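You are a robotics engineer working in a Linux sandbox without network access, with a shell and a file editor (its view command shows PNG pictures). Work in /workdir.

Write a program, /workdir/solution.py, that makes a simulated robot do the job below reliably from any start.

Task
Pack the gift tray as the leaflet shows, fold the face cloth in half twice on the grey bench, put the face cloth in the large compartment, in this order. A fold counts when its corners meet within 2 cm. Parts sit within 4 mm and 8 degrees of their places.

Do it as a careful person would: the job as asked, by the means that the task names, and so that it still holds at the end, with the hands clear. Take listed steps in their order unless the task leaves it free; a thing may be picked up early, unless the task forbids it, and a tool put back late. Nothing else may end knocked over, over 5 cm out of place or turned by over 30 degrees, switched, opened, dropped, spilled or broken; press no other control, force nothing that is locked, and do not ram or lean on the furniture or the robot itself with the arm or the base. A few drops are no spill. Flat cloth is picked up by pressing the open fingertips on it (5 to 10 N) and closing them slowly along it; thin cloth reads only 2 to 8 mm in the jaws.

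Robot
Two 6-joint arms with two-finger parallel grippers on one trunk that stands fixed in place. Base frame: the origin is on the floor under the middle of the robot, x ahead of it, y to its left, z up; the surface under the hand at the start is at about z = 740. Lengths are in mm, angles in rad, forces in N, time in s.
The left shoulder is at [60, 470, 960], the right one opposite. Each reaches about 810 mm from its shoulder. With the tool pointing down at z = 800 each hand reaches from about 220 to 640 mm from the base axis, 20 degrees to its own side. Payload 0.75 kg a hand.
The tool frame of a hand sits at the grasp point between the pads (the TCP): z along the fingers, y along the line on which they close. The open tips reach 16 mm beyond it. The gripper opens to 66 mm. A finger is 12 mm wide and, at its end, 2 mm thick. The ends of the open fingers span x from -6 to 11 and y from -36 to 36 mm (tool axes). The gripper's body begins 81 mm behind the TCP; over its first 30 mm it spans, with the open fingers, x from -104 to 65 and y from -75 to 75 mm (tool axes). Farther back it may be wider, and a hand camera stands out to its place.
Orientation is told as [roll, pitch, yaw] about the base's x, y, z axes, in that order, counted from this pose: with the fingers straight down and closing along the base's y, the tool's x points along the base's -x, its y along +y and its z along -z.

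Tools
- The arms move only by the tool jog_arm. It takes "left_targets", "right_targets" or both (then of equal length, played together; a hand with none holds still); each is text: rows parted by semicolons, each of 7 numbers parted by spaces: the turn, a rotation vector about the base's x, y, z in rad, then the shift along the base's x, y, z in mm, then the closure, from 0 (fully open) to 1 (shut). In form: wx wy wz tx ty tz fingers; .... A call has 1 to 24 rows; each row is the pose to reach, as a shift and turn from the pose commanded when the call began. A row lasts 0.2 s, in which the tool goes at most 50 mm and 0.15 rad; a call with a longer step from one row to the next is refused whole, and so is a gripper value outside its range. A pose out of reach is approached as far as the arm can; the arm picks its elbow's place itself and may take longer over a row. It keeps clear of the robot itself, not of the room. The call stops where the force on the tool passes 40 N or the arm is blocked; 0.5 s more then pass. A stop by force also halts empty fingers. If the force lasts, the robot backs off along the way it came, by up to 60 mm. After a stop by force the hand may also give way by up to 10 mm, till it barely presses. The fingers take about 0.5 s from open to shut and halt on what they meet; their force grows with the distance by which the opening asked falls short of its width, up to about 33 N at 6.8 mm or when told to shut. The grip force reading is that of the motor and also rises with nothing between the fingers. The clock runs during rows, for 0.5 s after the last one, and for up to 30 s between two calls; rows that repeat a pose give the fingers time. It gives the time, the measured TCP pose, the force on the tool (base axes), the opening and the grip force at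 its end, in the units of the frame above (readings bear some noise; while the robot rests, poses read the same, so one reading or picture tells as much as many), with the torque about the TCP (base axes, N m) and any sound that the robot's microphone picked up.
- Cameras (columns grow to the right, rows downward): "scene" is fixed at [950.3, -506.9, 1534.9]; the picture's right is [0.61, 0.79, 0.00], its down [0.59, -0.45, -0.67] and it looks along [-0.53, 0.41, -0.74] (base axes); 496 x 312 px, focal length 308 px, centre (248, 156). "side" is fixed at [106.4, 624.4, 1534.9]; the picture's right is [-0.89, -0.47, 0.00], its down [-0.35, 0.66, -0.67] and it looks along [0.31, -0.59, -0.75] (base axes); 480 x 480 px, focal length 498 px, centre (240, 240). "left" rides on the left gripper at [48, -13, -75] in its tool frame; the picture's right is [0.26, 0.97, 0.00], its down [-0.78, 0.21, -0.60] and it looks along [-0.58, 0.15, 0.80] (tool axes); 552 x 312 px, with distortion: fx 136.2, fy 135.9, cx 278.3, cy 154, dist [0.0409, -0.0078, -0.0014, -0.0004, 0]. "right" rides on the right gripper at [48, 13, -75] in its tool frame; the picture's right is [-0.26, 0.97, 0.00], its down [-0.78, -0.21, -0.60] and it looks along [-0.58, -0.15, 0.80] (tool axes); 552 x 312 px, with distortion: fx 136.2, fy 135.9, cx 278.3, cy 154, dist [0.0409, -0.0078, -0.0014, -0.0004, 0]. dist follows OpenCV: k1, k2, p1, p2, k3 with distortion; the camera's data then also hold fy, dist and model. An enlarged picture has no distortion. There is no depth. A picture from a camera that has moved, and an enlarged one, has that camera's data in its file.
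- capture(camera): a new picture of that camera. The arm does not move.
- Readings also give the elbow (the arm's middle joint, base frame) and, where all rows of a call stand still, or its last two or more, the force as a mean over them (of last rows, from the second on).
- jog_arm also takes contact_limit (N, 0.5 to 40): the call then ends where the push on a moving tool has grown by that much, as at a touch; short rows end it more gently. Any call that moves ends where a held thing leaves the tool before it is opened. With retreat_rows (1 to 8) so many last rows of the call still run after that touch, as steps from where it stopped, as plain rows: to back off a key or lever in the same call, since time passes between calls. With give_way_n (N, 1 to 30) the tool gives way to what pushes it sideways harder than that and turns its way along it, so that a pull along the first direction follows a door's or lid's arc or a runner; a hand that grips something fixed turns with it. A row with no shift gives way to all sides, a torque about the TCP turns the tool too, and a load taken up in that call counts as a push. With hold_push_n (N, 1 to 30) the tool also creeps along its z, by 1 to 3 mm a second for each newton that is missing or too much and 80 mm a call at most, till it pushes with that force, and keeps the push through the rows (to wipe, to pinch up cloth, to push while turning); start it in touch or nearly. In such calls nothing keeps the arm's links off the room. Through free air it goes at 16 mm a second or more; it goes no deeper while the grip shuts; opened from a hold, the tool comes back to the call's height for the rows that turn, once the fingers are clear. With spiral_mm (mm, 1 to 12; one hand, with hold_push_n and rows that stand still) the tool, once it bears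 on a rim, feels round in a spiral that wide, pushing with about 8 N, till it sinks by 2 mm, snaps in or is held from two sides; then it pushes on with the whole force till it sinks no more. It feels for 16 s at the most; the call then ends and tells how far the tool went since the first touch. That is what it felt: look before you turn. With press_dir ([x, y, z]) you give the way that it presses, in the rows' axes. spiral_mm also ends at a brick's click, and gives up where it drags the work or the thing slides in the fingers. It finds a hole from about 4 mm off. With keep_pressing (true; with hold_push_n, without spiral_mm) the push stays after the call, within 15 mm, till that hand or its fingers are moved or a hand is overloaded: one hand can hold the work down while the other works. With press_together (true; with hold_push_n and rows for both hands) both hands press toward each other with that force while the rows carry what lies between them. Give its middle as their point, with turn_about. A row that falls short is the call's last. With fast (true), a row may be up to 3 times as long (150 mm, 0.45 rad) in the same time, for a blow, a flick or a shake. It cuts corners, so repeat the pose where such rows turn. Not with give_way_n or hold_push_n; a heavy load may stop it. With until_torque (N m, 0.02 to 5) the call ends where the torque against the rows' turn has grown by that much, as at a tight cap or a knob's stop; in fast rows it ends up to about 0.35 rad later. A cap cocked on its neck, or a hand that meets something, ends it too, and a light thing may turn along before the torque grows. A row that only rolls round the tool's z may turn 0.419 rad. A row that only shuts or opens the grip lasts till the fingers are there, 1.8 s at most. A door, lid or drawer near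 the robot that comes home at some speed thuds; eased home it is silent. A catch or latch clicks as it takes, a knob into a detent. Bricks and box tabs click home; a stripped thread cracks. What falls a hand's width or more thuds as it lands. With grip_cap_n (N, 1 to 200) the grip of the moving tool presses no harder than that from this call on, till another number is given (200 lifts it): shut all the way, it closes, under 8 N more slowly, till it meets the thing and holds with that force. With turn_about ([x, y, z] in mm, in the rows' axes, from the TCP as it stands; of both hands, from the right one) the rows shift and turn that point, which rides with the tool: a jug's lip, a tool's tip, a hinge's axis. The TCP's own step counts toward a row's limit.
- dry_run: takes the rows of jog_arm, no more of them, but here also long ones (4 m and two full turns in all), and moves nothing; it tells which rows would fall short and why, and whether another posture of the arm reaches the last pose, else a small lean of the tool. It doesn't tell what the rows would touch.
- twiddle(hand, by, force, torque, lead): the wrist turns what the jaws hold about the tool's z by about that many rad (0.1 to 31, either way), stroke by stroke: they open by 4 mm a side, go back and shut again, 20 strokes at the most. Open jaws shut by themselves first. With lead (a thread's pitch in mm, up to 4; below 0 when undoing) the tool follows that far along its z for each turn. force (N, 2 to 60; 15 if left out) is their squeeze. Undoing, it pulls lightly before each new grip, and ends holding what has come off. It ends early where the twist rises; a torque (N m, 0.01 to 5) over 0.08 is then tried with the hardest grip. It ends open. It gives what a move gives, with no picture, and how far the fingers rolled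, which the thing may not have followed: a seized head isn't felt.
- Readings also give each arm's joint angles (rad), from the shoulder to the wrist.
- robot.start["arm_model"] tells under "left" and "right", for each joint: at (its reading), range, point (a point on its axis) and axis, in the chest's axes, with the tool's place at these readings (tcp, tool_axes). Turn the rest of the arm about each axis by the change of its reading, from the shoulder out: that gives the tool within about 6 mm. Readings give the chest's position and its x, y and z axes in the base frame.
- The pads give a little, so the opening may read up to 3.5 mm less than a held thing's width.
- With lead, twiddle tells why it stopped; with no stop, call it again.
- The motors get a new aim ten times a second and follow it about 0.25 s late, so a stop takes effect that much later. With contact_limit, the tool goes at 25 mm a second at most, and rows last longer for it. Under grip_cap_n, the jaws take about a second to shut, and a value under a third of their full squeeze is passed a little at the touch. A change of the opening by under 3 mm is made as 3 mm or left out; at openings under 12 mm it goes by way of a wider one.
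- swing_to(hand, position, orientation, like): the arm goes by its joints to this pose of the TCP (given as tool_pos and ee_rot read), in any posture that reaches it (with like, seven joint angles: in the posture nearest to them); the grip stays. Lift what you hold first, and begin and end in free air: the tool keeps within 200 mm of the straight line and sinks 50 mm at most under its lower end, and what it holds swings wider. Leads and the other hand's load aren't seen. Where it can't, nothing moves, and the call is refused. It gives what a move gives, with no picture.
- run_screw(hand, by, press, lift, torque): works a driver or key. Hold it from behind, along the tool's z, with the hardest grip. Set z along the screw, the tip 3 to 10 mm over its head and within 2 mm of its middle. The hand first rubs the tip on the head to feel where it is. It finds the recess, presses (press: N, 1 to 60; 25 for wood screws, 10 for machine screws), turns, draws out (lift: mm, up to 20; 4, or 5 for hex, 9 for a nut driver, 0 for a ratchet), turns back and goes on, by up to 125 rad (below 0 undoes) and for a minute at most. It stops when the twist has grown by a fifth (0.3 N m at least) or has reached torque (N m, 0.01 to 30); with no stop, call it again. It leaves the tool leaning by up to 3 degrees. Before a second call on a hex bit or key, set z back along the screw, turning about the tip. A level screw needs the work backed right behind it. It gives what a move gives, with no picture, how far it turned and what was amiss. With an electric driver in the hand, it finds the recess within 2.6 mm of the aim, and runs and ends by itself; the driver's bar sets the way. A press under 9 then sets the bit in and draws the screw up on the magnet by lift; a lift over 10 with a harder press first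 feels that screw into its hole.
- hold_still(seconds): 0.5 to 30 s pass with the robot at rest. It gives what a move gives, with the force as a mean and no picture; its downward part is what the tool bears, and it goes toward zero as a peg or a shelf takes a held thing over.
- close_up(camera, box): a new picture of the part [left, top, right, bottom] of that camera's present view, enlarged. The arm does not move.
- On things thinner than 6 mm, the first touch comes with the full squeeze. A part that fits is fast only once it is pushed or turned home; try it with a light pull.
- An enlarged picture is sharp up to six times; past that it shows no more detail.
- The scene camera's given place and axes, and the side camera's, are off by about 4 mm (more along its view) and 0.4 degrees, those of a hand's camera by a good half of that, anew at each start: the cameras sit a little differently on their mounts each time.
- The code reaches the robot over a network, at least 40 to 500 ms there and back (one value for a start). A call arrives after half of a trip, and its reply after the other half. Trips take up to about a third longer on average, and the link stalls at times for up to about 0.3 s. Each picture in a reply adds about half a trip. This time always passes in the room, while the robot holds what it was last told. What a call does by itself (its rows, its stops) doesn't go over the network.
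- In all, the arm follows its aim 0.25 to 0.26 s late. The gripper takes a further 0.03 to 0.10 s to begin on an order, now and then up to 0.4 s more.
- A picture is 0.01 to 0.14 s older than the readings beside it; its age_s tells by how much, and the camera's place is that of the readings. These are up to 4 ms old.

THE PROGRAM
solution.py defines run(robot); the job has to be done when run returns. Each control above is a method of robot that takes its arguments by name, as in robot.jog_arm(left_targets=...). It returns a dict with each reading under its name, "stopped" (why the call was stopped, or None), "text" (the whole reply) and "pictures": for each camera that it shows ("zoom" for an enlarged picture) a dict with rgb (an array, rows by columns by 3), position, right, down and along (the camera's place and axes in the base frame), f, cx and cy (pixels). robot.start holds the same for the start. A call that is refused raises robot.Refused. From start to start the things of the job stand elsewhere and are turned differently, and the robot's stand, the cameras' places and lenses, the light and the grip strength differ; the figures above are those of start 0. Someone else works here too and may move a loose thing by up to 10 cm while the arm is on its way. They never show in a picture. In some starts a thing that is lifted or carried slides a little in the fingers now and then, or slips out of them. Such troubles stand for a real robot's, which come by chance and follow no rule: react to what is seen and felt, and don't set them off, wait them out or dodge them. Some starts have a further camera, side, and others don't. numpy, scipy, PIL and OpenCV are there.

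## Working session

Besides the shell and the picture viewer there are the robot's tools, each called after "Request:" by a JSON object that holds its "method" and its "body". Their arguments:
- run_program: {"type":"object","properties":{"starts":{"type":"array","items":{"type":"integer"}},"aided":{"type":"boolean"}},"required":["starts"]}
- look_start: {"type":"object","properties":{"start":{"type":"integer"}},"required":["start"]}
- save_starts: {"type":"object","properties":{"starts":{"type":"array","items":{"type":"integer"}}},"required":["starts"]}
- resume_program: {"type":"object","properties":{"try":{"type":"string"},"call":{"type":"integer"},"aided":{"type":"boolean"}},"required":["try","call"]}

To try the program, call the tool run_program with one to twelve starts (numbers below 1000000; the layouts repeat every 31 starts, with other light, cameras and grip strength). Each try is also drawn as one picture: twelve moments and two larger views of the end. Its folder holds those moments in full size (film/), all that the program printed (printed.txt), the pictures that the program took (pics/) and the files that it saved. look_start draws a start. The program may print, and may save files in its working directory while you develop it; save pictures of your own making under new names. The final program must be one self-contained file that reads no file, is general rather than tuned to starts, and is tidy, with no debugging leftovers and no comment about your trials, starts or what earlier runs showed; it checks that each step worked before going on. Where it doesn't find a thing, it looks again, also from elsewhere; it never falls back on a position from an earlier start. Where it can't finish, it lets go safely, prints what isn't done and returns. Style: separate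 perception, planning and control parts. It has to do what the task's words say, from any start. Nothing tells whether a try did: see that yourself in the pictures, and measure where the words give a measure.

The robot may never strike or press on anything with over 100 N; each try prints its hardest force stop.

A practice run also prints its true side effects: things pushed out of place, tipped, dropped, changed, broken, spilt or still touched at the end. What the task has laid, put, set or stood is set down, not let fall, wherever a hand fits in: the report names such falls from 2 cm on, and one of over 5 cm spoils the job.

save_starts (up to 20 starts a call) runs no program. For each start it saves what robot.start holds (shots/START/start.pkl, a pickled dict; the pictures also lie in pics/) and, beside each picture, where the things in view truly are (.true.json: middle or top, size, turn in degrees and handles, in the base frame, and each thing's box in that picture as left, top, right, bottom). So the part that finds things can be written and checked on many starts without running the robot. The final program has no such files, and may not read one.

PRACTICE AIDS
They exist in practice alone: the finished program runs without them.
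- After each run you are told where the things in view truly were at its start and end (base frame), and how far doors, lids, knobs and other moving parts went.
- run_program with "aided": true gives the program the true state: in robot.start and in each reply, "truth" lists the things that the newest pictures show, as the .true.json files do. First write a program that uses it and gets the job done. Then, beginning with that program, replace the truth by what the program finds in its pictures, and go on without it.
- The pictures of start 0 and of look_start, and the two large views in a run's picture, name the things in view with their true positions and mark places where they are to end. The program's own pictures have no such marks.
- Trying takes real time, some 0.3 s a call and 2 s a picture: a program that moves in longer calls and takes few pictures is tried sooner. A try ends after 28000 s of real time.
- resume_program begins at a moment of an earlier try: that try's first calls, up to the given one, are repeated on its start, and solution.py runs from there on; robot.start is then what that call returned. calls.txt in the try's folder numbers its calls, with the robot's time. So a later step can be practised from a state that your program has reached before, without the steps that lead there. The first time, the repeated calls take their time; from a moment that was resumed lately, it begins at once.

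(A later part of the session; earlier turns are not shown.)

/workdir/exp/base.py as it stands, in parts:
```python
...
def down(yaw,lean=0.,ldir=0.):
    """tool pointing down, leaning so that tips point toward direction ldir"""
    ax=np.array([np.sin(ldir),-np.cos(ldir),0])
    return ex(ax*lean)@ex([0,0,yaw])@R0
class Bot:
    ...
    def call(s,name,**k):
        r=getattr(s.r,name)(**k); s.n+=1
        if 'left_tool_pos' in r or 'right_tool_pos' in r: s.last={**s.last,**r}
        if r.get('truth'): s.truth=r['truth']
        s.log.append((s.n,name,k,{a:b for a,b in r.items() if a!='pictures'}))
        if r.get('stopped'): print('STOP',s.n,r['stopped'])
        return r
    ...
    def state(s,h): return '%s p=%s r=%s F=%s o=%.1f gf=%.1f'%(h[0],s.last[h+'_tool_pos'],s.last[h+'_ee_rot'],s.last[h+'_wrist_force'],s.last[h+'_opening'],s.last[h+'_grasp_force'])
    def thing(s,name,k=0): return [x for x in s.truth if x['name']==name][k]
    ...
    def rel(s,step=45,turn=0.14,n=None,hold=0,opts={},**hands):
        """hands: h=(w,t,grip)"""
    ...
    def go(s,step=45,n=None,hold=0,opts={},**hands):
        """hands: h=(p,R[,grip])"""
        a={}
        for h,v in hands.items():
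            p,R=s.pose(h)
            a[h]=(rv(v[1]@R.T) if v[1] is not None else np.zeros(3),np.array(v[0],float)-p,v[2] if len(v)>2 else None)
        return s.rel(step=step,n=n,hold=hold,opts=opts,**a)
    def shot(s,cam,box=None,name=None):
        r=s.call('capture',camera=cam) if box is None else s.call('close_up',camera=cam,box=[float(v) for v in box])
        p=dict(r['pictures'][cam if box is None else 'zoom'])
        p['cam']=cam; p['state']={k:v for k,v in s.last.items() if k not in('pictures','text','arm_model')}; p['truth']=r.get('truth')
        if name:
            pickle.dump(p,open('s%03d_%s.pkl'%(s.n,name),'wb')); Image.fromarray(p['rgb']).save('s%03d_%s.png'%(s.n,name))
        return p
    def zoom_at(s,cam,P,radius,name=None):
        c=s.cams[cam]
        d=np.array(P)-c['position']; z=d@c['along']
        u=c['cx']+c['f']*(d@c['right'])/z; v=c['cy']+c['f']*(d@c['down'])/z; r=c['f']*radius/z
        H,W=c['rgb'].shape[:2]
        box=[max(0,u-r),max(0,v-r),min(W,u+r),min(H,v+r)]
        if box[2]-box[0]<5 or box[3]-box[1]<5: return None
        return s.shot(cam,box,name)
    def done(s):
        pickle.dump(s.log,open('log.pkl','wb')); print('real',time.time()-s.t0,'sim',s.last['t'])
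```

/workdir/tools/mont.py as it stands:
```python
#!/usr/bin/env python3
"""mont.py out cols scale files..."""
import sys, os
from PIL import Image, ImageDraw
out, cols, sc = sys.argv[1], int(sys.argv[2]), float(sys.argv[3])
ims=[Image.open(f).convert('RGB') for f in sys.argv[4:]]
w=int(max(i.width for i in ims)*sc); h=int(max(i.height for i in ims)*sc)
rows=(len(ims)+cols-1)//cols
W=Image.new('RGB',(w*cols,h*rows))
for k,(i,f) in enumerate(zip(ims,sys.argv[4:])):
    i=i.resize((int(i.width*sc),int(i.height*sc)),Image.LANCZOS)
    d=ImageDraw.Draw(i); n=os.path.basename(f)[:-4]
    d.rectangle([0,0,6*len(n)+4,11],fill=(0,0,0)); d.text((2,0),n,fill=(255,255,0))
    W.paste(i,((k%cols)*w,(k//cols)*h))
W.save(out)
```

Request:
{"method": "run_program", "body": {"starts": [4,15,37], "aided": true}}

```text
start 4: the program ran to its end; ended at 74 s after 75 calls; force stops 0; side effects: none; picture: runs/005_start4/film.png
truly, at the start (base frame, mm): soap dish middle [391.0, 278.0, 749.0], turned -69.0 degrees; slatted rack middle [366.0, 428.0, 751.0], turned 73.0 degrees; guest soap middle [474.0, 166.0, 751.0], turned -1.0 degrees; tea light middle [379.0, 128.0, 752.0], turned -151.0 degrees; tea light middle [475.0, 435.0, 752.0], turned -123.0 degrees; face cloth middle [416.0, -56.0, 762.0], its own corners [[454.0, 12.0, 744.0], [368.0, -36.0, 743.0], [375.0, -193.0, 743.0], [519.0, -22.0, 744.0]], 33% lying open; grey bench top [632.0, -52.0, 740.0], turned -90.0 degrees; large compartment top [477.0, -352.0, 744.0], turned -90.0 degrees; gift tray middle [427.0, -352.0, 754.0], turned -90.0 degrees; gift leaflet middle [737.0, 68.0, 873.0], turned -73.0 degrees
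truly, at the end (base frame, mm): soap dish middle [391.0, 278.0, 749.0], turned -69.0 degrees; slatted rack middle [366.0, 428.0, 751.0], turned 73.0 degrees; guest soap middle [474.0, 166.0, 751.0], turned -1.0 degrees; tea light middle [379.0, 128.0, 752.0], turned -151.0 degrees; tea light middle [475.0, 435.0, 752.0], turned -123.0 degrees; face cloth middle [421.0, -55.0, 761.0], its own corners [[459.0, 16.0, 745.0], [371.0, -29.0, 743.0], [372.0, -191.0, 743.0], [523.0, -23.0, 744.0]], 33% lying open; grey bench top [632.0, -52.0, 740.0], turned -90.0 degrees; large compartment top [477.0, -352.0, 744.0], turned -90.0 degrees; gift tray middle [427.0, -352.0, 754.0], turned -90.0 degrees
77. -352.  840.] [330 100 830]
r p=[328.0, -384.5, 823.4] r=[0.004, -0.054, -2.916] F=[-1.7, -1.0, -4.4] o=66.0 gf=0.1
l p=[340.8, 367.1, 817.8] r=[0.028, -0.018, 0.377] F=[-4.8, 2.1, -0.1] o=66.0 gf=0.0
9 want [ 477. -352.  840.] [330  30 830]
r p=[478.7, -351.4, 842.6] r=[-0.14, -0.265, 0.808] F=[-7.1, -2.9, 1.0] o=66.0 gf=0.1
l p=[333.1, 31.1, 824.6] r=[0.011, 0.003, 0.009] F=[-5.4, 8.1, 0.6] o=66.0 gf=0.2
10 want [330 -30 840] [300 250 850]
r p=[334.0, -30.2, 837.2] r=[-0.03, -0.005, 0.007] F=[-6.1, -9.5, -0.6] o=66.0 gf=0.2
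l p=[297.4, 245.8, 847.0] r=[-0.025, 0.021, -1.047] F=[4.1, -4.6, -2.3] o=66.0 gf=0.1
11 want [330 -30 800] [450 300 850]
r p=[332.2, -27.1, 806.6] r=[0.009, -0.012, -1.045] F=[1.1, 3.2, 2.4] o=66.0 gf=0.0
l p=[446.0, 300.9, 855.9] r=[-0.106, -0.337, 0.007] F=[-5.2, 2.7, 1.0] o=66.0 gf=0.0
12 want [350 -30 800] [550 250 850]
r p=[345.0, -36.2, 777.5] r=[0.012, -0.293, 1.032] F=[5.4, 9.0, -3.9] o=66.0 gf=0.0
l p=[551.5, 249.8, 848.7] r=[-0.009, -0.353, -0.342] F=[-9.0, 3.0, 1.3] o=66.0 gf=0.0
13 want [ 330 -300  950] [330 300 950]
r p=[333.8, -290.9, 963.2] r=[-0.016, -0.033, 0.016] F=[5.2, 3.4, -0.1] o=66.0 gf=0.1
l p=[338.0, 298.8, 947.3] r=[0.014, -0.002, -0.003] F=[6.4, -3.8, -0.6] o=66.0 gf=0.0
fine [0, 0, 0] 0 [ 1.4 -0.5  0.5] [0.52 0.11 0.07] [1.4, 0.8, 4.0] 58.9
fine [0, 0, 0] 1 [ 0.1  0.1 -1. ] [-0.17 -0.11  0.18] [1.1, -0.2, 2.9] 59.9
fine [0, 0, 0] 2 [-0.3  0.  -1.2] [-0.17 -0.11  0.07] [2.3, 1.1, 1.5] 60.9
fine [0, 0, 0] 3 [-0.5 -0.2 -1.7] [-0.29 -0.    0.01] [3.1, 0.6, 0.4] 61.8
fine [3, 0, 0] 0 [-5.9 -1.5 -1.4] [-0.29  0.8   0.12] [-4.8, -1.8, -0.6] 62.9
fine [3, 0, 0] 1 [-2.4 -0.9  0.2] [ 0.12  0.52 -0.22] [-6.6, -1.8, -0.1] 63.9
fine [3, 0, 0] 2 [ 1.1 -0.5  0.9] [ 0.23 -0.29 -0.28] [-3.9, -3.2, 1.3] 64.9
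fine [3, 0, 0] 3 [1.9 0.8 0.1] [ 0.   -0.52  0.07] [-6.3, -3.6, -0.7] 65.8
fine [0, -3, 0] 0 [2.1 2.4 0.2] [ 0.17 -0.23  0.3 ] [-1.8, 0.3, -0.3] 66.8
fine [0, -3, 0] 1 [1.6 0.5 0.1] [0.   0.   0.18] [1.8, 1.6, 0.0] 67.9
fine [0, -3, 0] 2 [ 1.4  0.2 -0.1] [-0.    0.11  0.18] [2.5, 1.6, 0.9] 68.9
fine [0, -3, 0] 3 [-1.4 -1.6 -1.6] [-0.29  0.4  -0.39] [5.4, 1.6, -0.2] 69.9
fine [-5, 5, -20] 0 [ 1.4 -0.3  5.6] [ 0.29 -0.92  0.12] [1.1, -0.1, 3.6] 71.0
fine [-5, 5, -20] 1 [-1.6 -0.2 -0.9] [ 0.    0.11 -0.1 ] [-1.6, -1.8, 2.6] 72.0
fine [-5, 5, -20] 2 [-1.9  0.  -2.1] [ 0.    0.29 -0.1 ] [-4.7, -2.8, 1.4] 73.0
fine [-5, 5, -20] 3 [-1.4  0.2 -0.6] [-0.11  0.52 -0.1 ] [-6.9, -3.4, -0.3] 74.0
real 124.83703207969666 sim 74.0

start 15: the program ran to its end; ended at 54 s after 75 calls; force stops 0; side effects: none; picture: runs/005_start15/film.png
truly, at the start (base frame, mm): soap dish middle [567.0, 146.0, 749.0], turned -96.0 degrees; slatted rack middle [327.0, 319.0, 751.0], turned -70.0 degrees; guest soap middle [325.0, 197.0, 751.0], turned -11.0 degrees; tea light middle [464.0, 209.0, 752.0], turned 17.0 degrees; tea light middle [520.0, 443.0, 752.0], turned 109.0 degrees; face cloth middle [430.0, -28.0, 762.0], its own corners [[435.0, 53.0, 749.0], [376.0, -32.0, 743.0], [452.0, -169.0, 743.0], [499.0, 48.0, 745.0]], 33% lying open; grey bench top [632.0, -52.0, 740.0], turned -90.0 degrees; large compartment top [477.0, -352.0, 744.0], turned -90.0 degrees; gift tray middle [427.0, -352.0, 754.0], turned -90.0 degrees
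truly, at the end (base frame, mm): soap dish middle [567.0, 146.0, 749.0], turned -96.0 degrees; slatted rack middle [327.0, 319.0, 751.0], turned -70.0 degrees; guest soap middle [325.0, 197.0, 751.0], turned -11.0 degrees; tea light middle [464.0, 209.0, 752.0], turned 17.0 degrees; tea light middle [520.0, 443.0, 752.0], turned 109.0 degrees; face cloth middle [430.0, -28.0, 762.0], its own corners [[435.0, 53.0, 749.0], [376.0, -32.0, 743.0], [452.0, -169.0, 743.0], [499.0, 48.0, 745.0]], 33% lying open; grey bench top [632.0, -52.0, 740.0], turned -90.0 degrees; large compartment top [477.0, -352.0, 744.0], turned -90.0 degrees; gift tray middle [427.0, -352.0, 754.0], turned -90.0 degrees
.9 gf=0.1
8 want [ 477. -352.  840.] [330 100 830]
r p=[328.9, -384.1, 823.7] r=[0.003, -0.044, -2.916] F=[-2.5, -1.6, -4.0] o=65.9 gf=0.0
l p=[341.0, 367.3, 820.1] r=[0.028, -0.023, 0.377] F=[-5.5, 2.0, 0.5] o=65.9 gf=0.1
9 want [ 477. -352.  840.] [330  30 830]
r p=[477.6, -351.9, 843.2] r=[-0.143, -0.271, 0.808] F=[-6.6, -2.8, 2.1] o=65.9 gf=0.0
l p=[332.5, 31.5, 825.0] r=[0.007, 0.0, 0.007] F=[-6.0, 8.3, 1.8] o=65.9 gf=0.1
10 want [330 -30 840] [300 250 850]
r p=[335.4, -31.8, 839.7] r=[-0.026, -0.011, 0.004] F=[-5.4, -8.8, 0.6] o=65.9 gf=0.0
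l p=[298.4, 246.2, 845.2] r=[-0.018, 0.026, -1.049] F=[5.1, -5.1, -2.4] o=65.9 gf=0.1
11 want [330 -30 800] [450 300 850]
r p=[331.7, -27.9, 802.3] r=[0.009, -0.005, -1.051] F=[2.1, 2.5, 3.1] o=65.9 gf=0.0
l p=[446.6, 300.0, 857.2] r=[-0.107, -0.339, 0.012] F=[-4.6, 1.9, 1.7] o=65.9 gf=0.1
12 want [350 -30 800] [550 250 850]
r p=[343.4, -33.4, 779.7] r=[0.007, -0.302, 1.046] F=[2.7, 4.9, -4.5] o=65.9 gf=0.0
l p=[552.0, 251.0, 847.3] r=[-0.003, -0.356, -0.34] F=[-8.3, 3.9, 0.7] o=65.9 gf=0.0
13 want [ 330 -300  950] [330 300 950]
r p=[335.5, -291.6, 961.7] r=[-0.017, -0.019, 0.014] F=[3.0, 2.5, -2.3] o=65.9 gf=0.0
l p=[336.5, 298.6, 945.4] r=[0.009, 0.007, -0.007] F=[5.1, -3.4, -0.2] o=65.9 gf=0.1
fine [0, 0, 0] 0 [ 0.5 -0.6 -0.2] [ 0.11  0.34 -0.05] [2.1, 1.1, 3.5] 42.5
fine [0, 0, 0] 1 [ 0.2 -0.5 -0.9] [-0.11  0.11  0.07] [2.2, 0.0, 4.0] 43.3
fine [0, 0, 0] 2 [ 0.  -0.5 -1. ] [-0.11  0.11  0.07] [1.6, 0.4, 2.6] 44.1
fine [0, 0, 0] 3 [-0.5  0.4 -1.4] [-0.11  0.11  0.07] [1.4, 0.0, 1.1] 44.8
fine [3, 0, 0] 0 [-3.2  0.  -1.3] [-0.    0.23  0.18] [-3.1, -1.3, -0.6] 45.6
fine [3, 0, 0] 1 [-1.9  0.  -0.6] [0.   0.   0.13] [-4.9, -0.5, -0.5] 46.4
fine [3, 0, 0] 2 [1.  0.5 0.9] [ 0.17 -0.29 -0.1 ] [-6.6, -1.7, -0.1] 47.1
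fine [3, 0, 0] 3 [ 1.5 -0.1  0.8] [ 0.   -0.4   0.07] [-3.2, -0.7, -0.7] 47.9
fine [0, -3, 0] 0 [1.4 1.1 0.8] [-0.11 -0.17  0.07] [-0.4, 0.1, 0.1] 48.7
fine [0, -3, 0] 1 [1.7 0.4 0.8] [-0.11 -0.17 -0.1 ] [1.6, 0.4, 1.8] 49.4
fine [0, -3, 0] 2 [0.3 0.2 0.4] [0.4  0.17 0.01] [1.0, 1.2, 2.4] 50.2
fine [0, -3, 0] 3 [-1.4 -2.4 -1.3] [-0.29  0.34 -0.1 ] [2.6, 0.1, 1.4] 51.0
fine [-5, 5, -20] 0 [0.9 0.1 2.7] [ 0.   -0.29  0.01] [1.7, 0.3, 2.9] 51.7
fine [-5, 5, -20] 1 [0.1 0.4 0.1] [ 0.   -0.17  0.01] [1.9, 0.4, 3.5] 52.5
fine [-5, 5, -20] 2 [-1.3  0.  -2. ] [-0.11  0.17  0.07] [-3.5, -0.2, 2.0] 53.3
fine [-5, 5, -20] 3 [-2.  -0.4 -2.2] [-0.11  0.46  0.01] [-0.8, -0.3, 1.8] 54.0
real 98.35499811172485 sim 54.0

start 37: the program ran to its end; ended at 77 s after 75 calls; force stops 0; side effects: none; picture: runs/005_start37/film.png
truly, at the start (base frame, mm): soap dish middle [443.0, 152.0, 749.0], turned -110.0 degrees; slatted rack middle [340.0, 263.0, 751.0], turned -92.0 degrees; guest soap middle [519.0, 276.0, 751.0], turned -11.0 degrees; tea light middle [498.0, 359.0, 752.0], turned 132.0 degrees; tea light middle [503.0, 432.0, 752.0], turned 67.0 degrees; face cloth middle [460.0, -46.0, 762.0], its own corners [[503.0, 3.0, 743.0], [407.0, -23.0, 743.0], [407.0, -186.0, 743.0], [539.0, -3.0, 743.0]], 33% lying open; grey bench top [682.0, -52.0, 740.0], turned -90.0 degrees; large compartment top [527.0, -352.0, 744.0], turned -90.0 degrees; gift tray middle [477.0, -352.0, 754.0], turned -90.0 degrees
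truly, at the end (base frame, mm): soap dish middle [443.0, 152.0, 749.0], turned -110.0 degrees; slatted rack middle [340.0, 263.0, 751.0], turned -92.0 degrees; guest soap middle [519.0, 276.0, 751.0], turned -11.0 degrees; tea light middle [498.0, 359.0, 752.0], turned 132.0 degrees; tea light middle [503.0, 432.0, 752.0], turned 67.0 degrees; face cloth middle [460.0, -46.0, 762.0], its own corners [[503.0, 3.0, 743.0], [407.0, -23.0, 743.0], [407.0, -186.0, 743.0], [539.0, -3.0, 743.0]], 33% lying open; grey bench top [682.0, -52.0, 740.0], turned -90.0 degrees; large compartment top [527.0, -352.0, 744.0], turned -90.0 degrees; gift tray middle [477.0, -352.0, 754.0], turned -90.0 degrees
[ 527. -352.  840.] [330 100 830]
r p=[379.0, -386.3, 821.3] r=[0.002, -0.056, -2.969] F=[-0.9, -1.6, -3.3] o=66.1 gf=0.0
l p=[341.9, 363.6, 820.8] r=[0.037, -0.019, 0.321] F=[-6.0, 3.3, 1.2] o=66.1 gf=0.0
9 want [ 527. -352.  840.] [330  30 830]
r p=[528.0, -351.6, 844.6] r=[-0.143, -0.26, 0.81] F=[-7.2, -2.3, 1.4] o=66.1 gf=0.0
l p=[331.7, 32.6, 826.5] r=[0.003, -0.004, 0.005] F=[-5.0, 9.3, 1.4] o=66.1 gf=0.1
10 want [330 -30 840] [300 250 850]
r p=[334.4, -30.6, 839.4] r=[-0.024, -0.009, -0.002] F=[-5.3, -9.0, 0.2] o=66.1 gf=0.0
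l p=[297.2, 247.2, 844.3] r=[-0.019, 0.033, -1.051] F=[4.8, -5.1, -2.2] o=66.1 gf=0.0
11 want [330 -30 800] [450 300 850]
r p=[332.4, -28.5, 804.8] r=[0.009, -0.011, -1.046] F=[1.2, 1.9, 2.5] o=66.1 gf=0.1
l p=[448.0, 299.6, 857.3] r=[-0.114, -0.346, 0.018] F=[-4.4, 1.3, 3.2] o=66.1 gf=0.0
12 want [350 -30 800] [550 250 850]
r p=[343.9, -35.7, 777.9] r=[0.009, -0.293, 1.044] F=[3.4, 6.6, -4.7] o=66.1 gf=0.1
l p=[552.3, 250.4, 847.5] r=[-0.002, -0.353, -0.346] F=[-9.0, 3.9, 0.2] o=66.1 gf=0.0
13 want [ 330 -300  950] [330 300 950]
r p=[336.2, -290.0, 964.8] r=[-0.014, -0.035, 0.011] F=[5.1, 4.8, -0.6] o=66.1 gf=0.0
l p=[335.9, 300.2, 944.6] r=[0.016, 0.007, 0.004] F=[6.8, -3.0, -0.7] o=66.1 gf=0.1
fine [0, 0, 0] 0 [ 2.  -0.6  1.2] [ 0.63 -0.23  0.07] [0.4, 0.3, 3.1] 61.7
fine [0, 0, 0] 1 [1.7 0.5 0.6] [-0.11 -0.52  0.07] [1.4, 0.5, 2.8] 62.6
fine [0, 0, 0] 2 [ 0.3  0.5 -0.2] [ 0.   -0.23  0.3 ] [-0.1, 0.8, 1.1] 63.6
fine [0, 0, 0] 3 [-0.7  0.6 -0.7] [0.11 0.17 0.01] [-0.9, 0.0, 2.1] 64.6
fine [3, 0, 0] 0 [-4.  -1.8 -2.2] [-0.29  0.57  0.01] [-6.8, -3.0, 2.0] 65.6
fine [3, 0, 0] 1 [-0.1 -1.2 -0.6] [-0.4   0.29  0.01] [-6.4, -2.2, 1.5] 66.6
fine [3, 0, 0] 2 [-0.3  0.2 -0.4] [ 0.    0.4  -0.27] [-2.6, -1.2, 1.5] 67.6
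fine [3, 0, 0] 3 [ 2.3  1.2 -0.6] [ 0.29 -0.4  -0.1 ] [3.5, 1.9, 1.6] 68.6
fine [0, -3, 0] 0 [ 0.9  1.6 -1.7] [-0.11 -0.17  0.01] [3.7, 1.4, -0.9] 69.6
fine [0, -3, 0] 1 [-1.4 -1.4 -2.5] [-0.29  0.4   0.18] [3.4, 1.6, -2.8] 70.6
fine [0, -3, 0] 2 [-2.5 -1.5 -2.4] [-0.29  0.8   0.12] [0.2, 0.5, -3.5] 71.7
fine [0, -3, 0] 3 [-2.4 -1.3 -2.2] [-0.23  0.8   0.12] [1.7, 0.0, -4.0] 72.7
fine [-5, 5, -20] 0 [ 6.6  1.2 12.4] [ 0.91 -2.07 -0.41] [0.5, 0.7, 3.3] 73.6
fine [-5, 5, -20] 1 [0.6 0.1 0.6] [ 0.34 -0.69 -0.1 ] [2.8, 0.1, 3.4] 74.7
fine [-5, 5, -20] 2 [-3.9 -0.7 -3. ] [-0.17  0.63 -0.1 ] [-6.3, -1.3, 0.5] 75.8
fine [-5, 5, -20] 3 [-0.4 -0.2 -0.9] [-0.29  0.29  0.07] [-5.7, -3.4, 1.2] 76.8
real 116.75885534286499 sim 76.8
```

```bash
cd /workdir; ls runs; for d in $(ls -d runs/* | tail -3); do tail -n 1 $d/printed.txt; done; cat $d/printed.txt
```

```text
003_start3
004_start0
005_start15
005_start37
005_start4
real 98.35499811172485 sim 54.0
real 116.75885534286499 sim 76.8
real 124.83703207969666 sim 74.0
0 want [ 332. -352.  940.] [330 250 940]
r p=[330.8, -349.9, 943.5] r=[0.002, 0.014, 0.002] F=[7.4, 3.2, 0.6] o=66.0 gf=0.1
l p=[330.2, 248.9, 936.9] r=[0.01, 0.013, -0.002] F=[5.3, -5.8, -1.0] o=66.0 gf=0.0
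1 want [ 332. -352.  840.] [330 250 840]
r p=[332.8, -354.5, 849.0] r=[0.018, -0.026, 0.0] F=[2.6, 1.6, 2.8] o=66.0 gf=0.1
l p=[330.8, 249.2, 850.5] r=[-0.016, -0.021, 0.0] F=[1.3, -0.2, 2.6] o=66.0 gf=0.0
2 want [ 332. -352.  840.] [330 250 840]
r p=[327.1, -354.9, 834.0] r=[0.012, 0.0, 1.558] F=[-6.0, -2.9, 0.7] o=66.0 gf=0.0
l p=[326.9, 254.1, 836.4] r=[-0.012, 0.0, -1.559] F=[-4.0, 4.0, 0.9] o=66.0 gf=0.0
3 want [ 332. -352.  790.] [450 250 810]
r p=[337.9, -349.3, 794.1] r=[-0.012, -0.004, 1.583] F=[2.6, 0.1, 4.7] o=66.0 gf=0.0
l p=[446.9, 246.1, 807.7] r=[-0.003, 0.002, -1.574] F=[-5.9, 4.0, -0.1] o=66.0 gf=0.0
4 want [ 332. -272.  810.] [450 400 810]
r p=[327.0, -276.0, 805.1] r=[0.004, 0.009, 1.569] F=[-7.5, -4.6, 1.5] o=66.0 gf=0.1
l p=[449.8, 400.3, 800.3] r=[-0.03, 0.0, -1.578] F=[7.5, -1.2, -2.3] o=66.0 gf=0.0
5 want [ 332. -432.  810.] [330 400 810]
r p=[333.6, -427.2, 806.0] r=[0.026, 0.002, 1.571] F=[7.5, 0.8, -3.7] o=66.0 gf=0.0
l p=[333.2, 401.9, 817.8] r=[0.023, 0.018, -0.789] F=[6.3, -1.2, -2.6] o=66.0 gf=0.1
6 want [ 332. -352.  840.] [330 400 810]
r p=[327.1, -386.9, 822.5] r=[-0.007, -0.059, -2.951] F=[-1.6, -1.1, -5.7] o=66.0 gf=0.1
l p=[331.2, 400.4, 817.8] r=[0.031, -0.012, 0.164] F=[-3.2, 0.5, -0.2] o=66.0 gf=0.0
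7 want [ 332. -352.  790.] [450 200 810]
r p=[327.3, -385.2, 823.1] r=[-0.003, -0.056, -2.934] F=[0.0, -0.6, -5.0] o=66.0 gf=0.1
l p=[340.9, 384.0, 817.6] r=[0.029, -0.023, 0.299] F=[-5.7, 2.4, 0.6] o=66.0 gf=0.2
8 want [ 477. -352.  840.] [330 100 830]
r p=[328.0, -384.5, 823.4] r=[0.004, -0.054, -2.916] F=[-1.7, -1.0, -4.4] o=66.0 gf=0.1
l p=[340.8, 367.1, 817.8] r=[0.028, -0.018, 0.377] F=[-4.8, 2.1, -0.1] o=66.0 gf=0.0
9 want [ 477. -352.  840.] [330  30 830]
r p=[478.7, -351.4, 842.6] r=[-0.14, -0.265, 0.808] F=[-7.1, -2.9, 1.0] o=66.0 gf=0.1
l p=[333.1, 31.1, 824.6] r=[0.011, 0.003, 0.009] F=[-5.4, 8.1, 0.6] o=66.0 gf=0.2
10 want [330 -30 840] [300 250 850]
r p=[334.0, -30.2, 837.2] r=[-0.03, -0.005, 0.007] F=[-6.1, -9.5, -0.6] o=66.0 gf=0.2
l p=[297.4, 245.8, 847.0] r=[-0.025, 0.021, -1.047] F=[4.1, -4.6, -2.3] o=66.0 gf=0.1
11 want [330 -30 800] [450 300 850]
r p=[332.2, -27.1, 806.6] r=[0.009, -0.012, -1.045] F=[1.1, 3.2, 2.4] o=66.0 gf=0.0
l p=[446.0, 300.9, 855.9] r=[-0.106, -0.337, 0.007] F=[-5.2, 2.7, 1.0] o=66.0 gf=0.0
12 want [350 -30 800] [550 250 850]
r p=[345.0, -36.2, 777.5] r=[0.012, -0.293, 1.032] F=[5.4, 9.0, -3.9] o=66.0 gf=0.0
l p=[551.5, 249.8, 848.7] r=[-0.009, -0.353, -0.342] F=[-9.0, 3.0, 1.3] o=66.0 gf=0.0
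13 want [ 330 -300  950] [330 300 950]
r p=[333.8, -290.9, 963.2] r=[-0.016, -0.033, 0.016] F=[5.2, 3.4, -0.1] o=66.0 gf=0.1
l p=[338.0, 298.8, 947.3] r=[0.014, -0.002, -0.003] F=[6.4, -3.8, -0.6] o=66.0 gf=0.0
fine [0, 0, 0] 0 [ 1.4 -0.5  0.5] [0.52 0.11 0.07] [1.4, 0.8, 4.0] 58.9
fine [0, 0, 0] 1 [ 0.1  0.1 -1. ] [-0.17 -0.11  0.18] [1.1, -0.2, 2.9] 59.9
fine [0, 0, 0] 2 [-0.3  0.  -1.2] [-0.17 -0.11  0.07] [2.3, 1.1, 1.5] 60.9
fine [0, 0, 0] 3 [-0.5 -0.2 -1.7] [-0.29 -0.    0.01] [3.1, 0.6, 0.4] 61.8
fine [3, 0, 0] 0 [-5.9 -1.5 -1.4] [-0.29  0.8   0.12] [-4.8, -1.8, -0.6] 62.9
fine [3, 0, 0] 1 [-2.4 -0.9  0.2] [ 0.12  0.52 -0.22] [-6.6, -1.8, -0.1] 63.9
fine [3, 0, 0] 2 [ 1.1 -0.5  0.9] [ 0.23 -0.29 -0.28] [-3.9, -3.2, 1.3] 64.9
fine [3, 0, 0] 3 [1.9 0.8 0.1] [ 0.   -0.52  0.07] [-6.3, -3.6, -0.7] 65.8
fine [0, -3, 0] 0 [2.1 2.4 0.2] [ 0.17 -0.23  0.3 ] [-1.8, 0.3, -0.3] 66.8
fine [0, -3, 0] 1 [1.6 0.5 0.1] [0.   0.   0.18] [1.8, 1.6, 0.0] 67.9
fine [0, -3, 0] 2 [ 1.4  0.2 -0.1] [-0.    0.11  0.18] [2.5, 1.6, 0.9] 68.9
fine [0, -3, 0] 3 [-1.4 -1.6 -1.6] [-0.29  0.4  -0.39] [5.4, 1.6, -0.2] 69.9
fine [-5, 5, -20] 0 [ 1.4 -0.3  5.6] [ 0.29 -0.92  0.12] [1.1, -0.1, 3.6] 71.0
fine [-5, 5, -20] 1 [-1.6 -0.2 -0.9] [ 0.    0.11 -0.1 ] [-1.6, -1.8, 2.6] 72.0
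fine [-5, 5, -20] 2 [-1.9  0.  -2.1] [ 0.    0.29 -0.1 ] [-4.7, -2.8, 1.4] 73.0
fine [-5, 5, -20] 3 [-1.4  0.2 -0.6] [-0.11  0.52 -0.1 ] [-6.9, -3.4, -0.3] 74.0
real 124.83703207969666 sim 74.0
```

```bash
cd /workdir; ls runs/005_start4/*.png | tr '\n' ' '; ls runs/005_start37/*side* ; tools/mont.py tmp/a.png 4 1 runs/005_start4/s*_scene*.png runs/005_start4/s*_side*.png
```

```text
runs/005_start4/film.png runs/005_start4/s002_r.png runs/005_start4/s003_l.png runs/005_start4/s005_r.png runs/005_start4/s006_l.png runs/005_start4/s007_rz.png runs/005_start4/s008_lz.png runs/005_start4/s010_r.png runs/005_start4/s011_l.png runs/005_start4/s013_r.png runs/005_start4/s014_l.png runs/005_start4/s015_rz.png runs/005_start4/s016_lz.png runs/005_start4/s018_r.png runs/005_start4/s019_l.png runs/005_start4/s021_r.png runs/005_start4/s022_l.png runs/005_start4/s024_r.png runs/005_start4/s025_l.png runs/005_start4/s027_r.png runs/005_start4/s028_l.png runs/005_start4/s030_r.png runs/005_start4/s031_l.png runs/005_start4/s033_r.png runs/005_start4/s034_l.png runs/005_start4/s036_r.png runs/005_start4/s037_l.png runs/005_start4/s039_r.png runs/005_start4/s040_l.png runs/005_start4/s042_r.png runs/005_start4/s043_l.png runs/005_start4/s045_r.png runs/005_start4/s046_l.png runs/005_start4/s047_scene_small.png runs/005_start4/s048_scene_tray.png runs/005_start4/s049_scene_soap_dish.png runs/005_start4/s050_scene_slatted_rack.png runs/005_start4/s051_scene_guest_soap.png runs/005_start4/s052_scene_tea_light.png runs/005_start4/s053_side_small.png runs/005_start4/s054_side_tray.png runs/005_start4/s055_side_soap_dish.png runs/005_start4/s056_side_slatted_rack.png runs/005_start4/s057_side_guest_soap.png runs/005_start4/s058_side_tea_light.png runs/005_start37/s053_side_small.pkl
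runs/005_start37/s053_side_small.png
runs/005_start37/s054_side_tray.pkl
runs/005_start37/s054_side_tray.png
runs/005_start37/s055_side_soap_dish.pkl
runs/005_start37/s055_side_soap_dish.png
runs/005_start37/s056_side_slatted_rack.pkl
runs/005_start37/s056_side_slatted_rack.png
runs/005_start37/s057_side_guest_soap.pkl
runs/005_start37/s057_side_guest_soap.png
runs/005_start37/s058_side_tea_light.pkl
runs/005_start37/s058_side_tea_light.png
```

View /workdir/tmp/a.png

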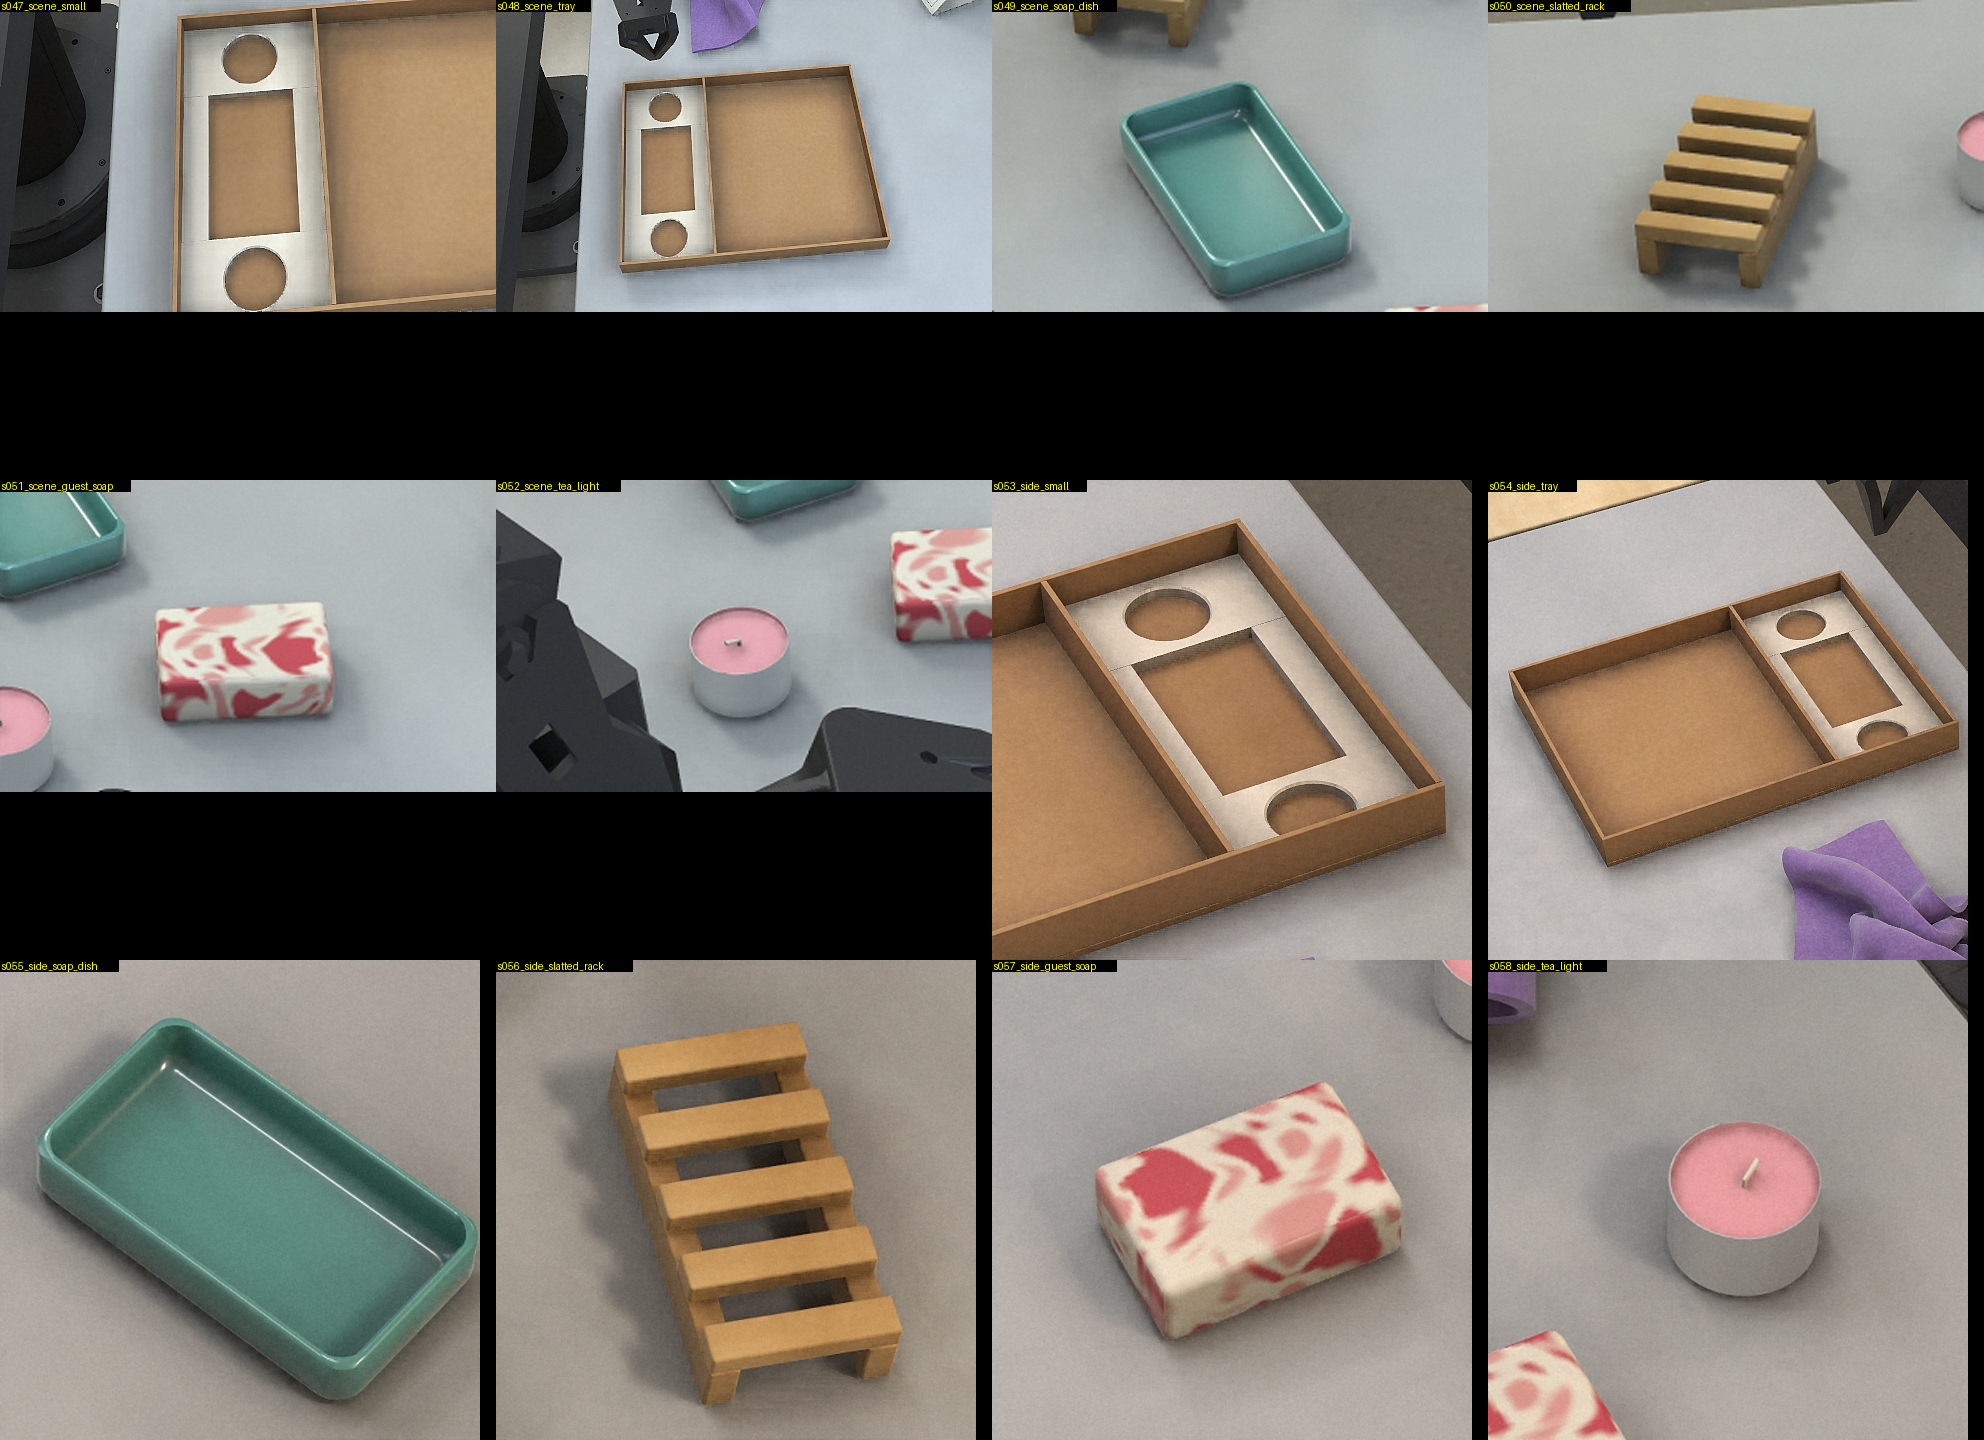

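```bash
cd /workdir; d=runs/005_start4; tools/mont.py tmp/a.png 3 1.15 $d/s002_r.png $d/s005_r.png $d/s010_r.png $d/s013_r.png $d/s015_rz.png $d/s018_r.png $d/s003_l.png $d/s006_l.png $d/s011_l.png $d/s014_l.png $d/s016_lz.png $d/s022_l.png
```

```text
(no output)
```

View /workdir/tmp/a.png

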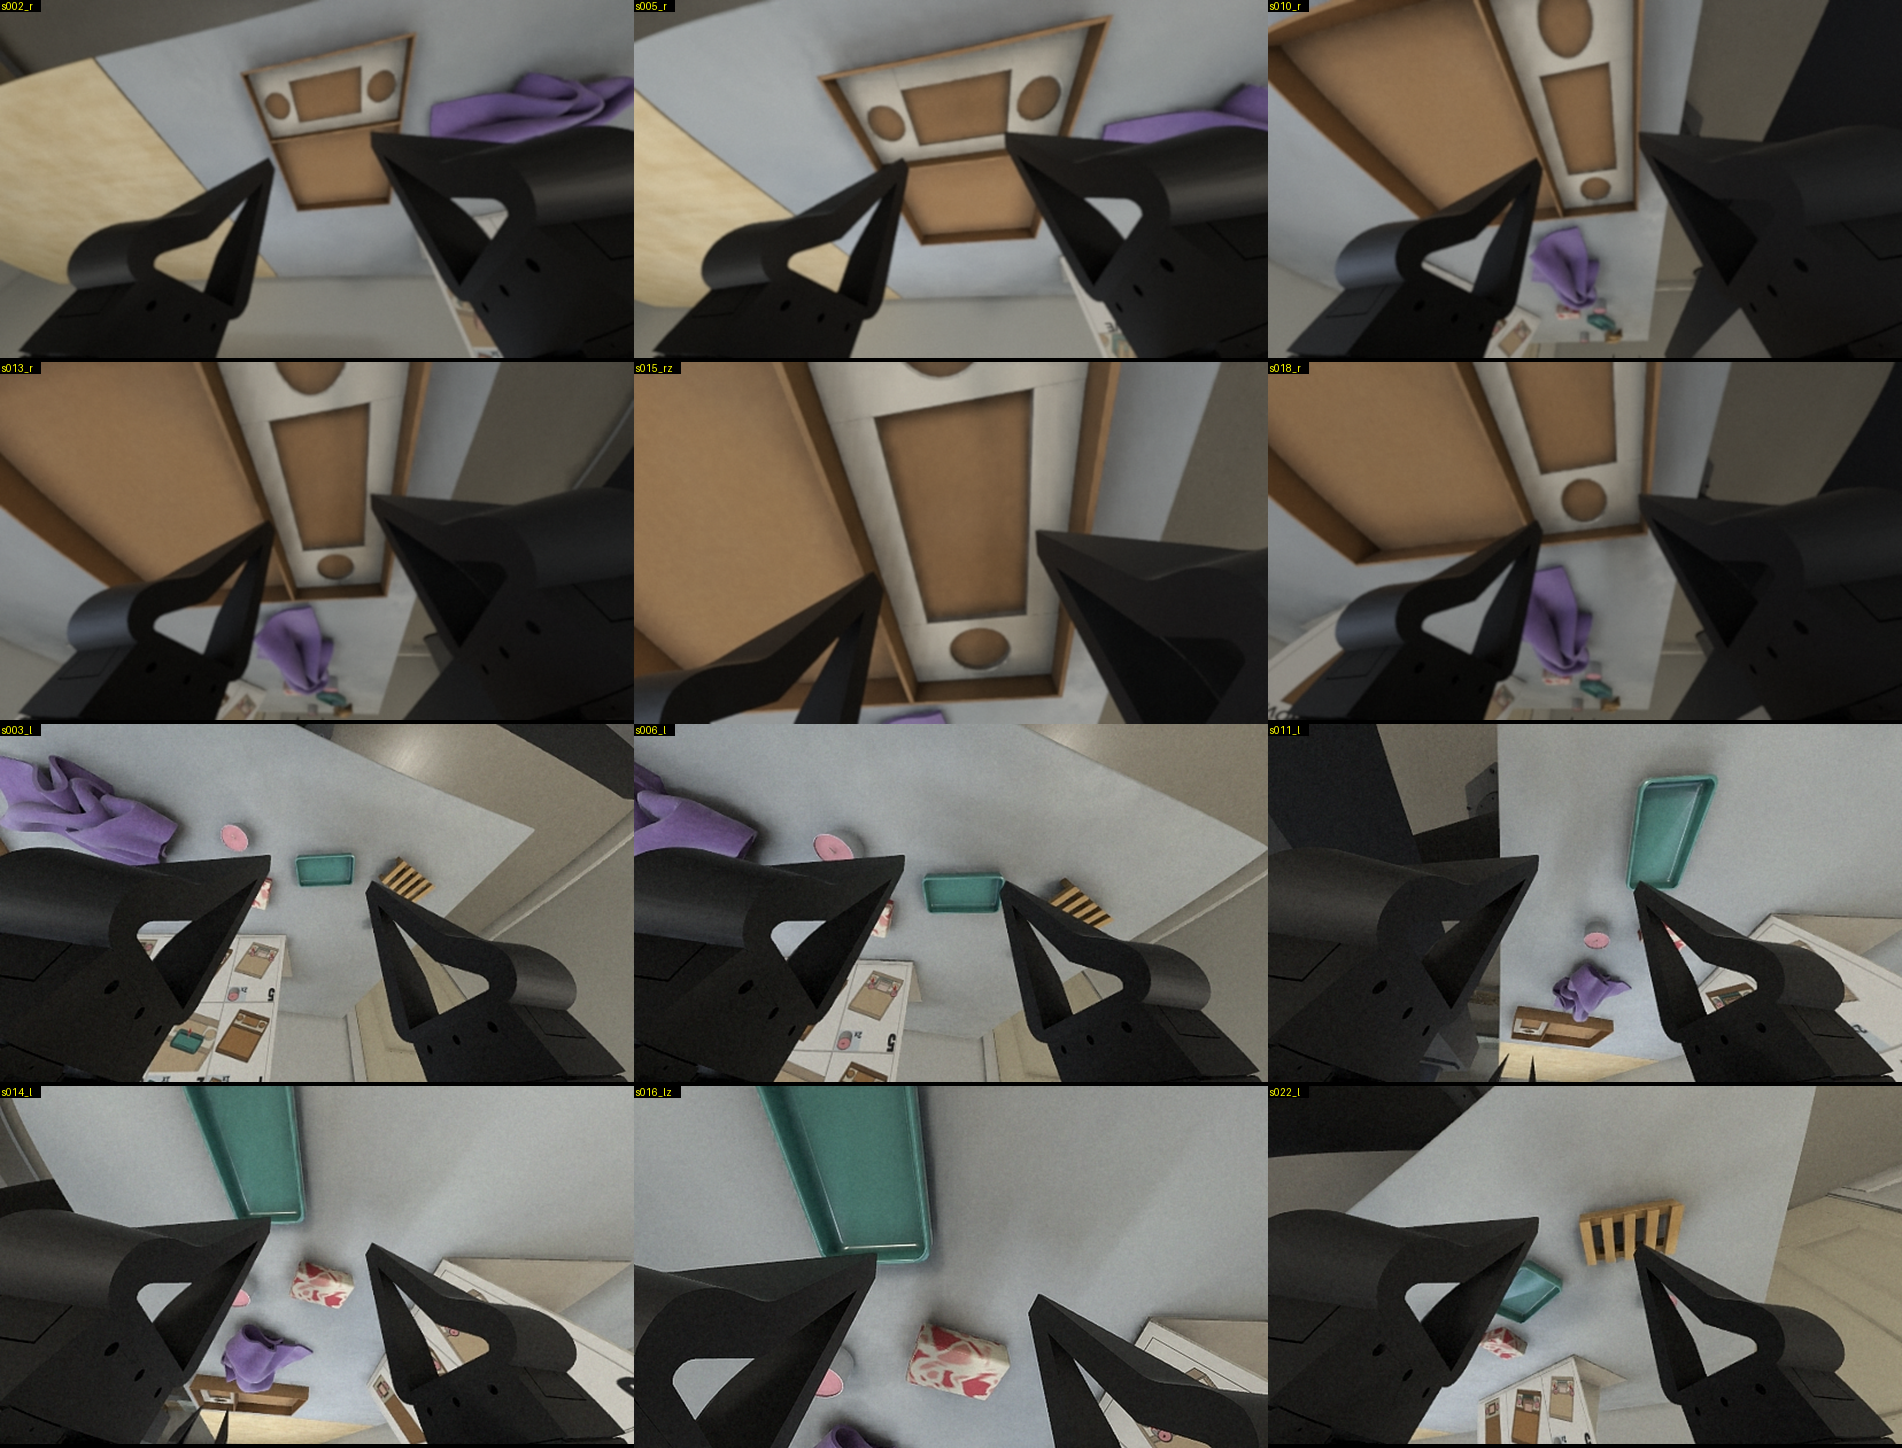

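```bash
cd /workdir; cat > exp/e2.py <<'EOF'
import sys
def run(robot):
    sys.stdout=open('out.txt','w')
    b=Bot(robot); b.cams=robot.start['pictures']
    D=np.radians
    cl=b.thing('face cloth'); C=np.array(cl['own_corners'])
    var={375:0,452:1,415:2}[int(C[2][0])]
    e=C[1]-C[2]; a=np.arctan2(e[1],e[0])-D(45)   # inward diagonal
    u=np.array([np.cos(a),np.sin(a),0])
    if var==0: inset,w,yaw=12,50,a-D(90)
    if var==1: inset,w,yaw=28,44,a
    if var==2: inset,w,yaw=28,44,a-D(90)
    P=C[2]+u*inset; R=down(yaw); g=1-w/66
    print('var',var,P,np.degrees(yaw))
    b.go(right=([P[0],P[1],840],R,g),left=([330,330,1000],down(0)))
    b.go(right=([P[0],P[1],775],R,g)); b.go(right=([P[0],P[1],775],R,g))
    print(b.state('right')); b.shot('right',[196,40,356,200],name='above')
    z=np.zeros(3)
    r=b.rel(right=(z,z,g),n=8,opts=dict(hold_push_n=7)); print(b.last['t'],b.state('right'),r['text'][-300:])
    b.shot('right',[196,40,356,200],name='press')
    r=b.rel(right=(z,z,1),n=10,hold=2,opts=dict(hold_push_n=7)); print(b.last['t'],b.state('right'))
    b.shot('right',[196,40,356,200],name='shut')
    b.rel(right=(z,[0,0,50],1),n=4); print(b.last['t'],b.state('right'))
    b.shot('right',[196,40,356,200],name='up')
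    b.zoom_at('scene',P,100,name='up'); print(b.thing('face cloth'))
    b.go(right=([330,-100,1000],down(0,D(30),D(50))),step=30); print(b.last['t'],b.state('right'))
    b.zoom_at('scene',[380,-60,870],220,name='hang'); print(b.thing('face cloth'))
    b.go(right=([380,-40,1200],down(0,D(70),D(50))),step=30); print(b.last['t'],b.state('right'))
    b.call('hold_still',seconds=1)
    b.zoom_at('scene',[380,-40,980],280,name='hang'); b.zoom_at('side',[380,-40,980],280,name='hang'); print(b.thing('face cloth'))
    b.done(); sys.stdout.flush()
EOF
cat exp/base.py exp/e2.py > solution.py
```

```text
(no output)
```

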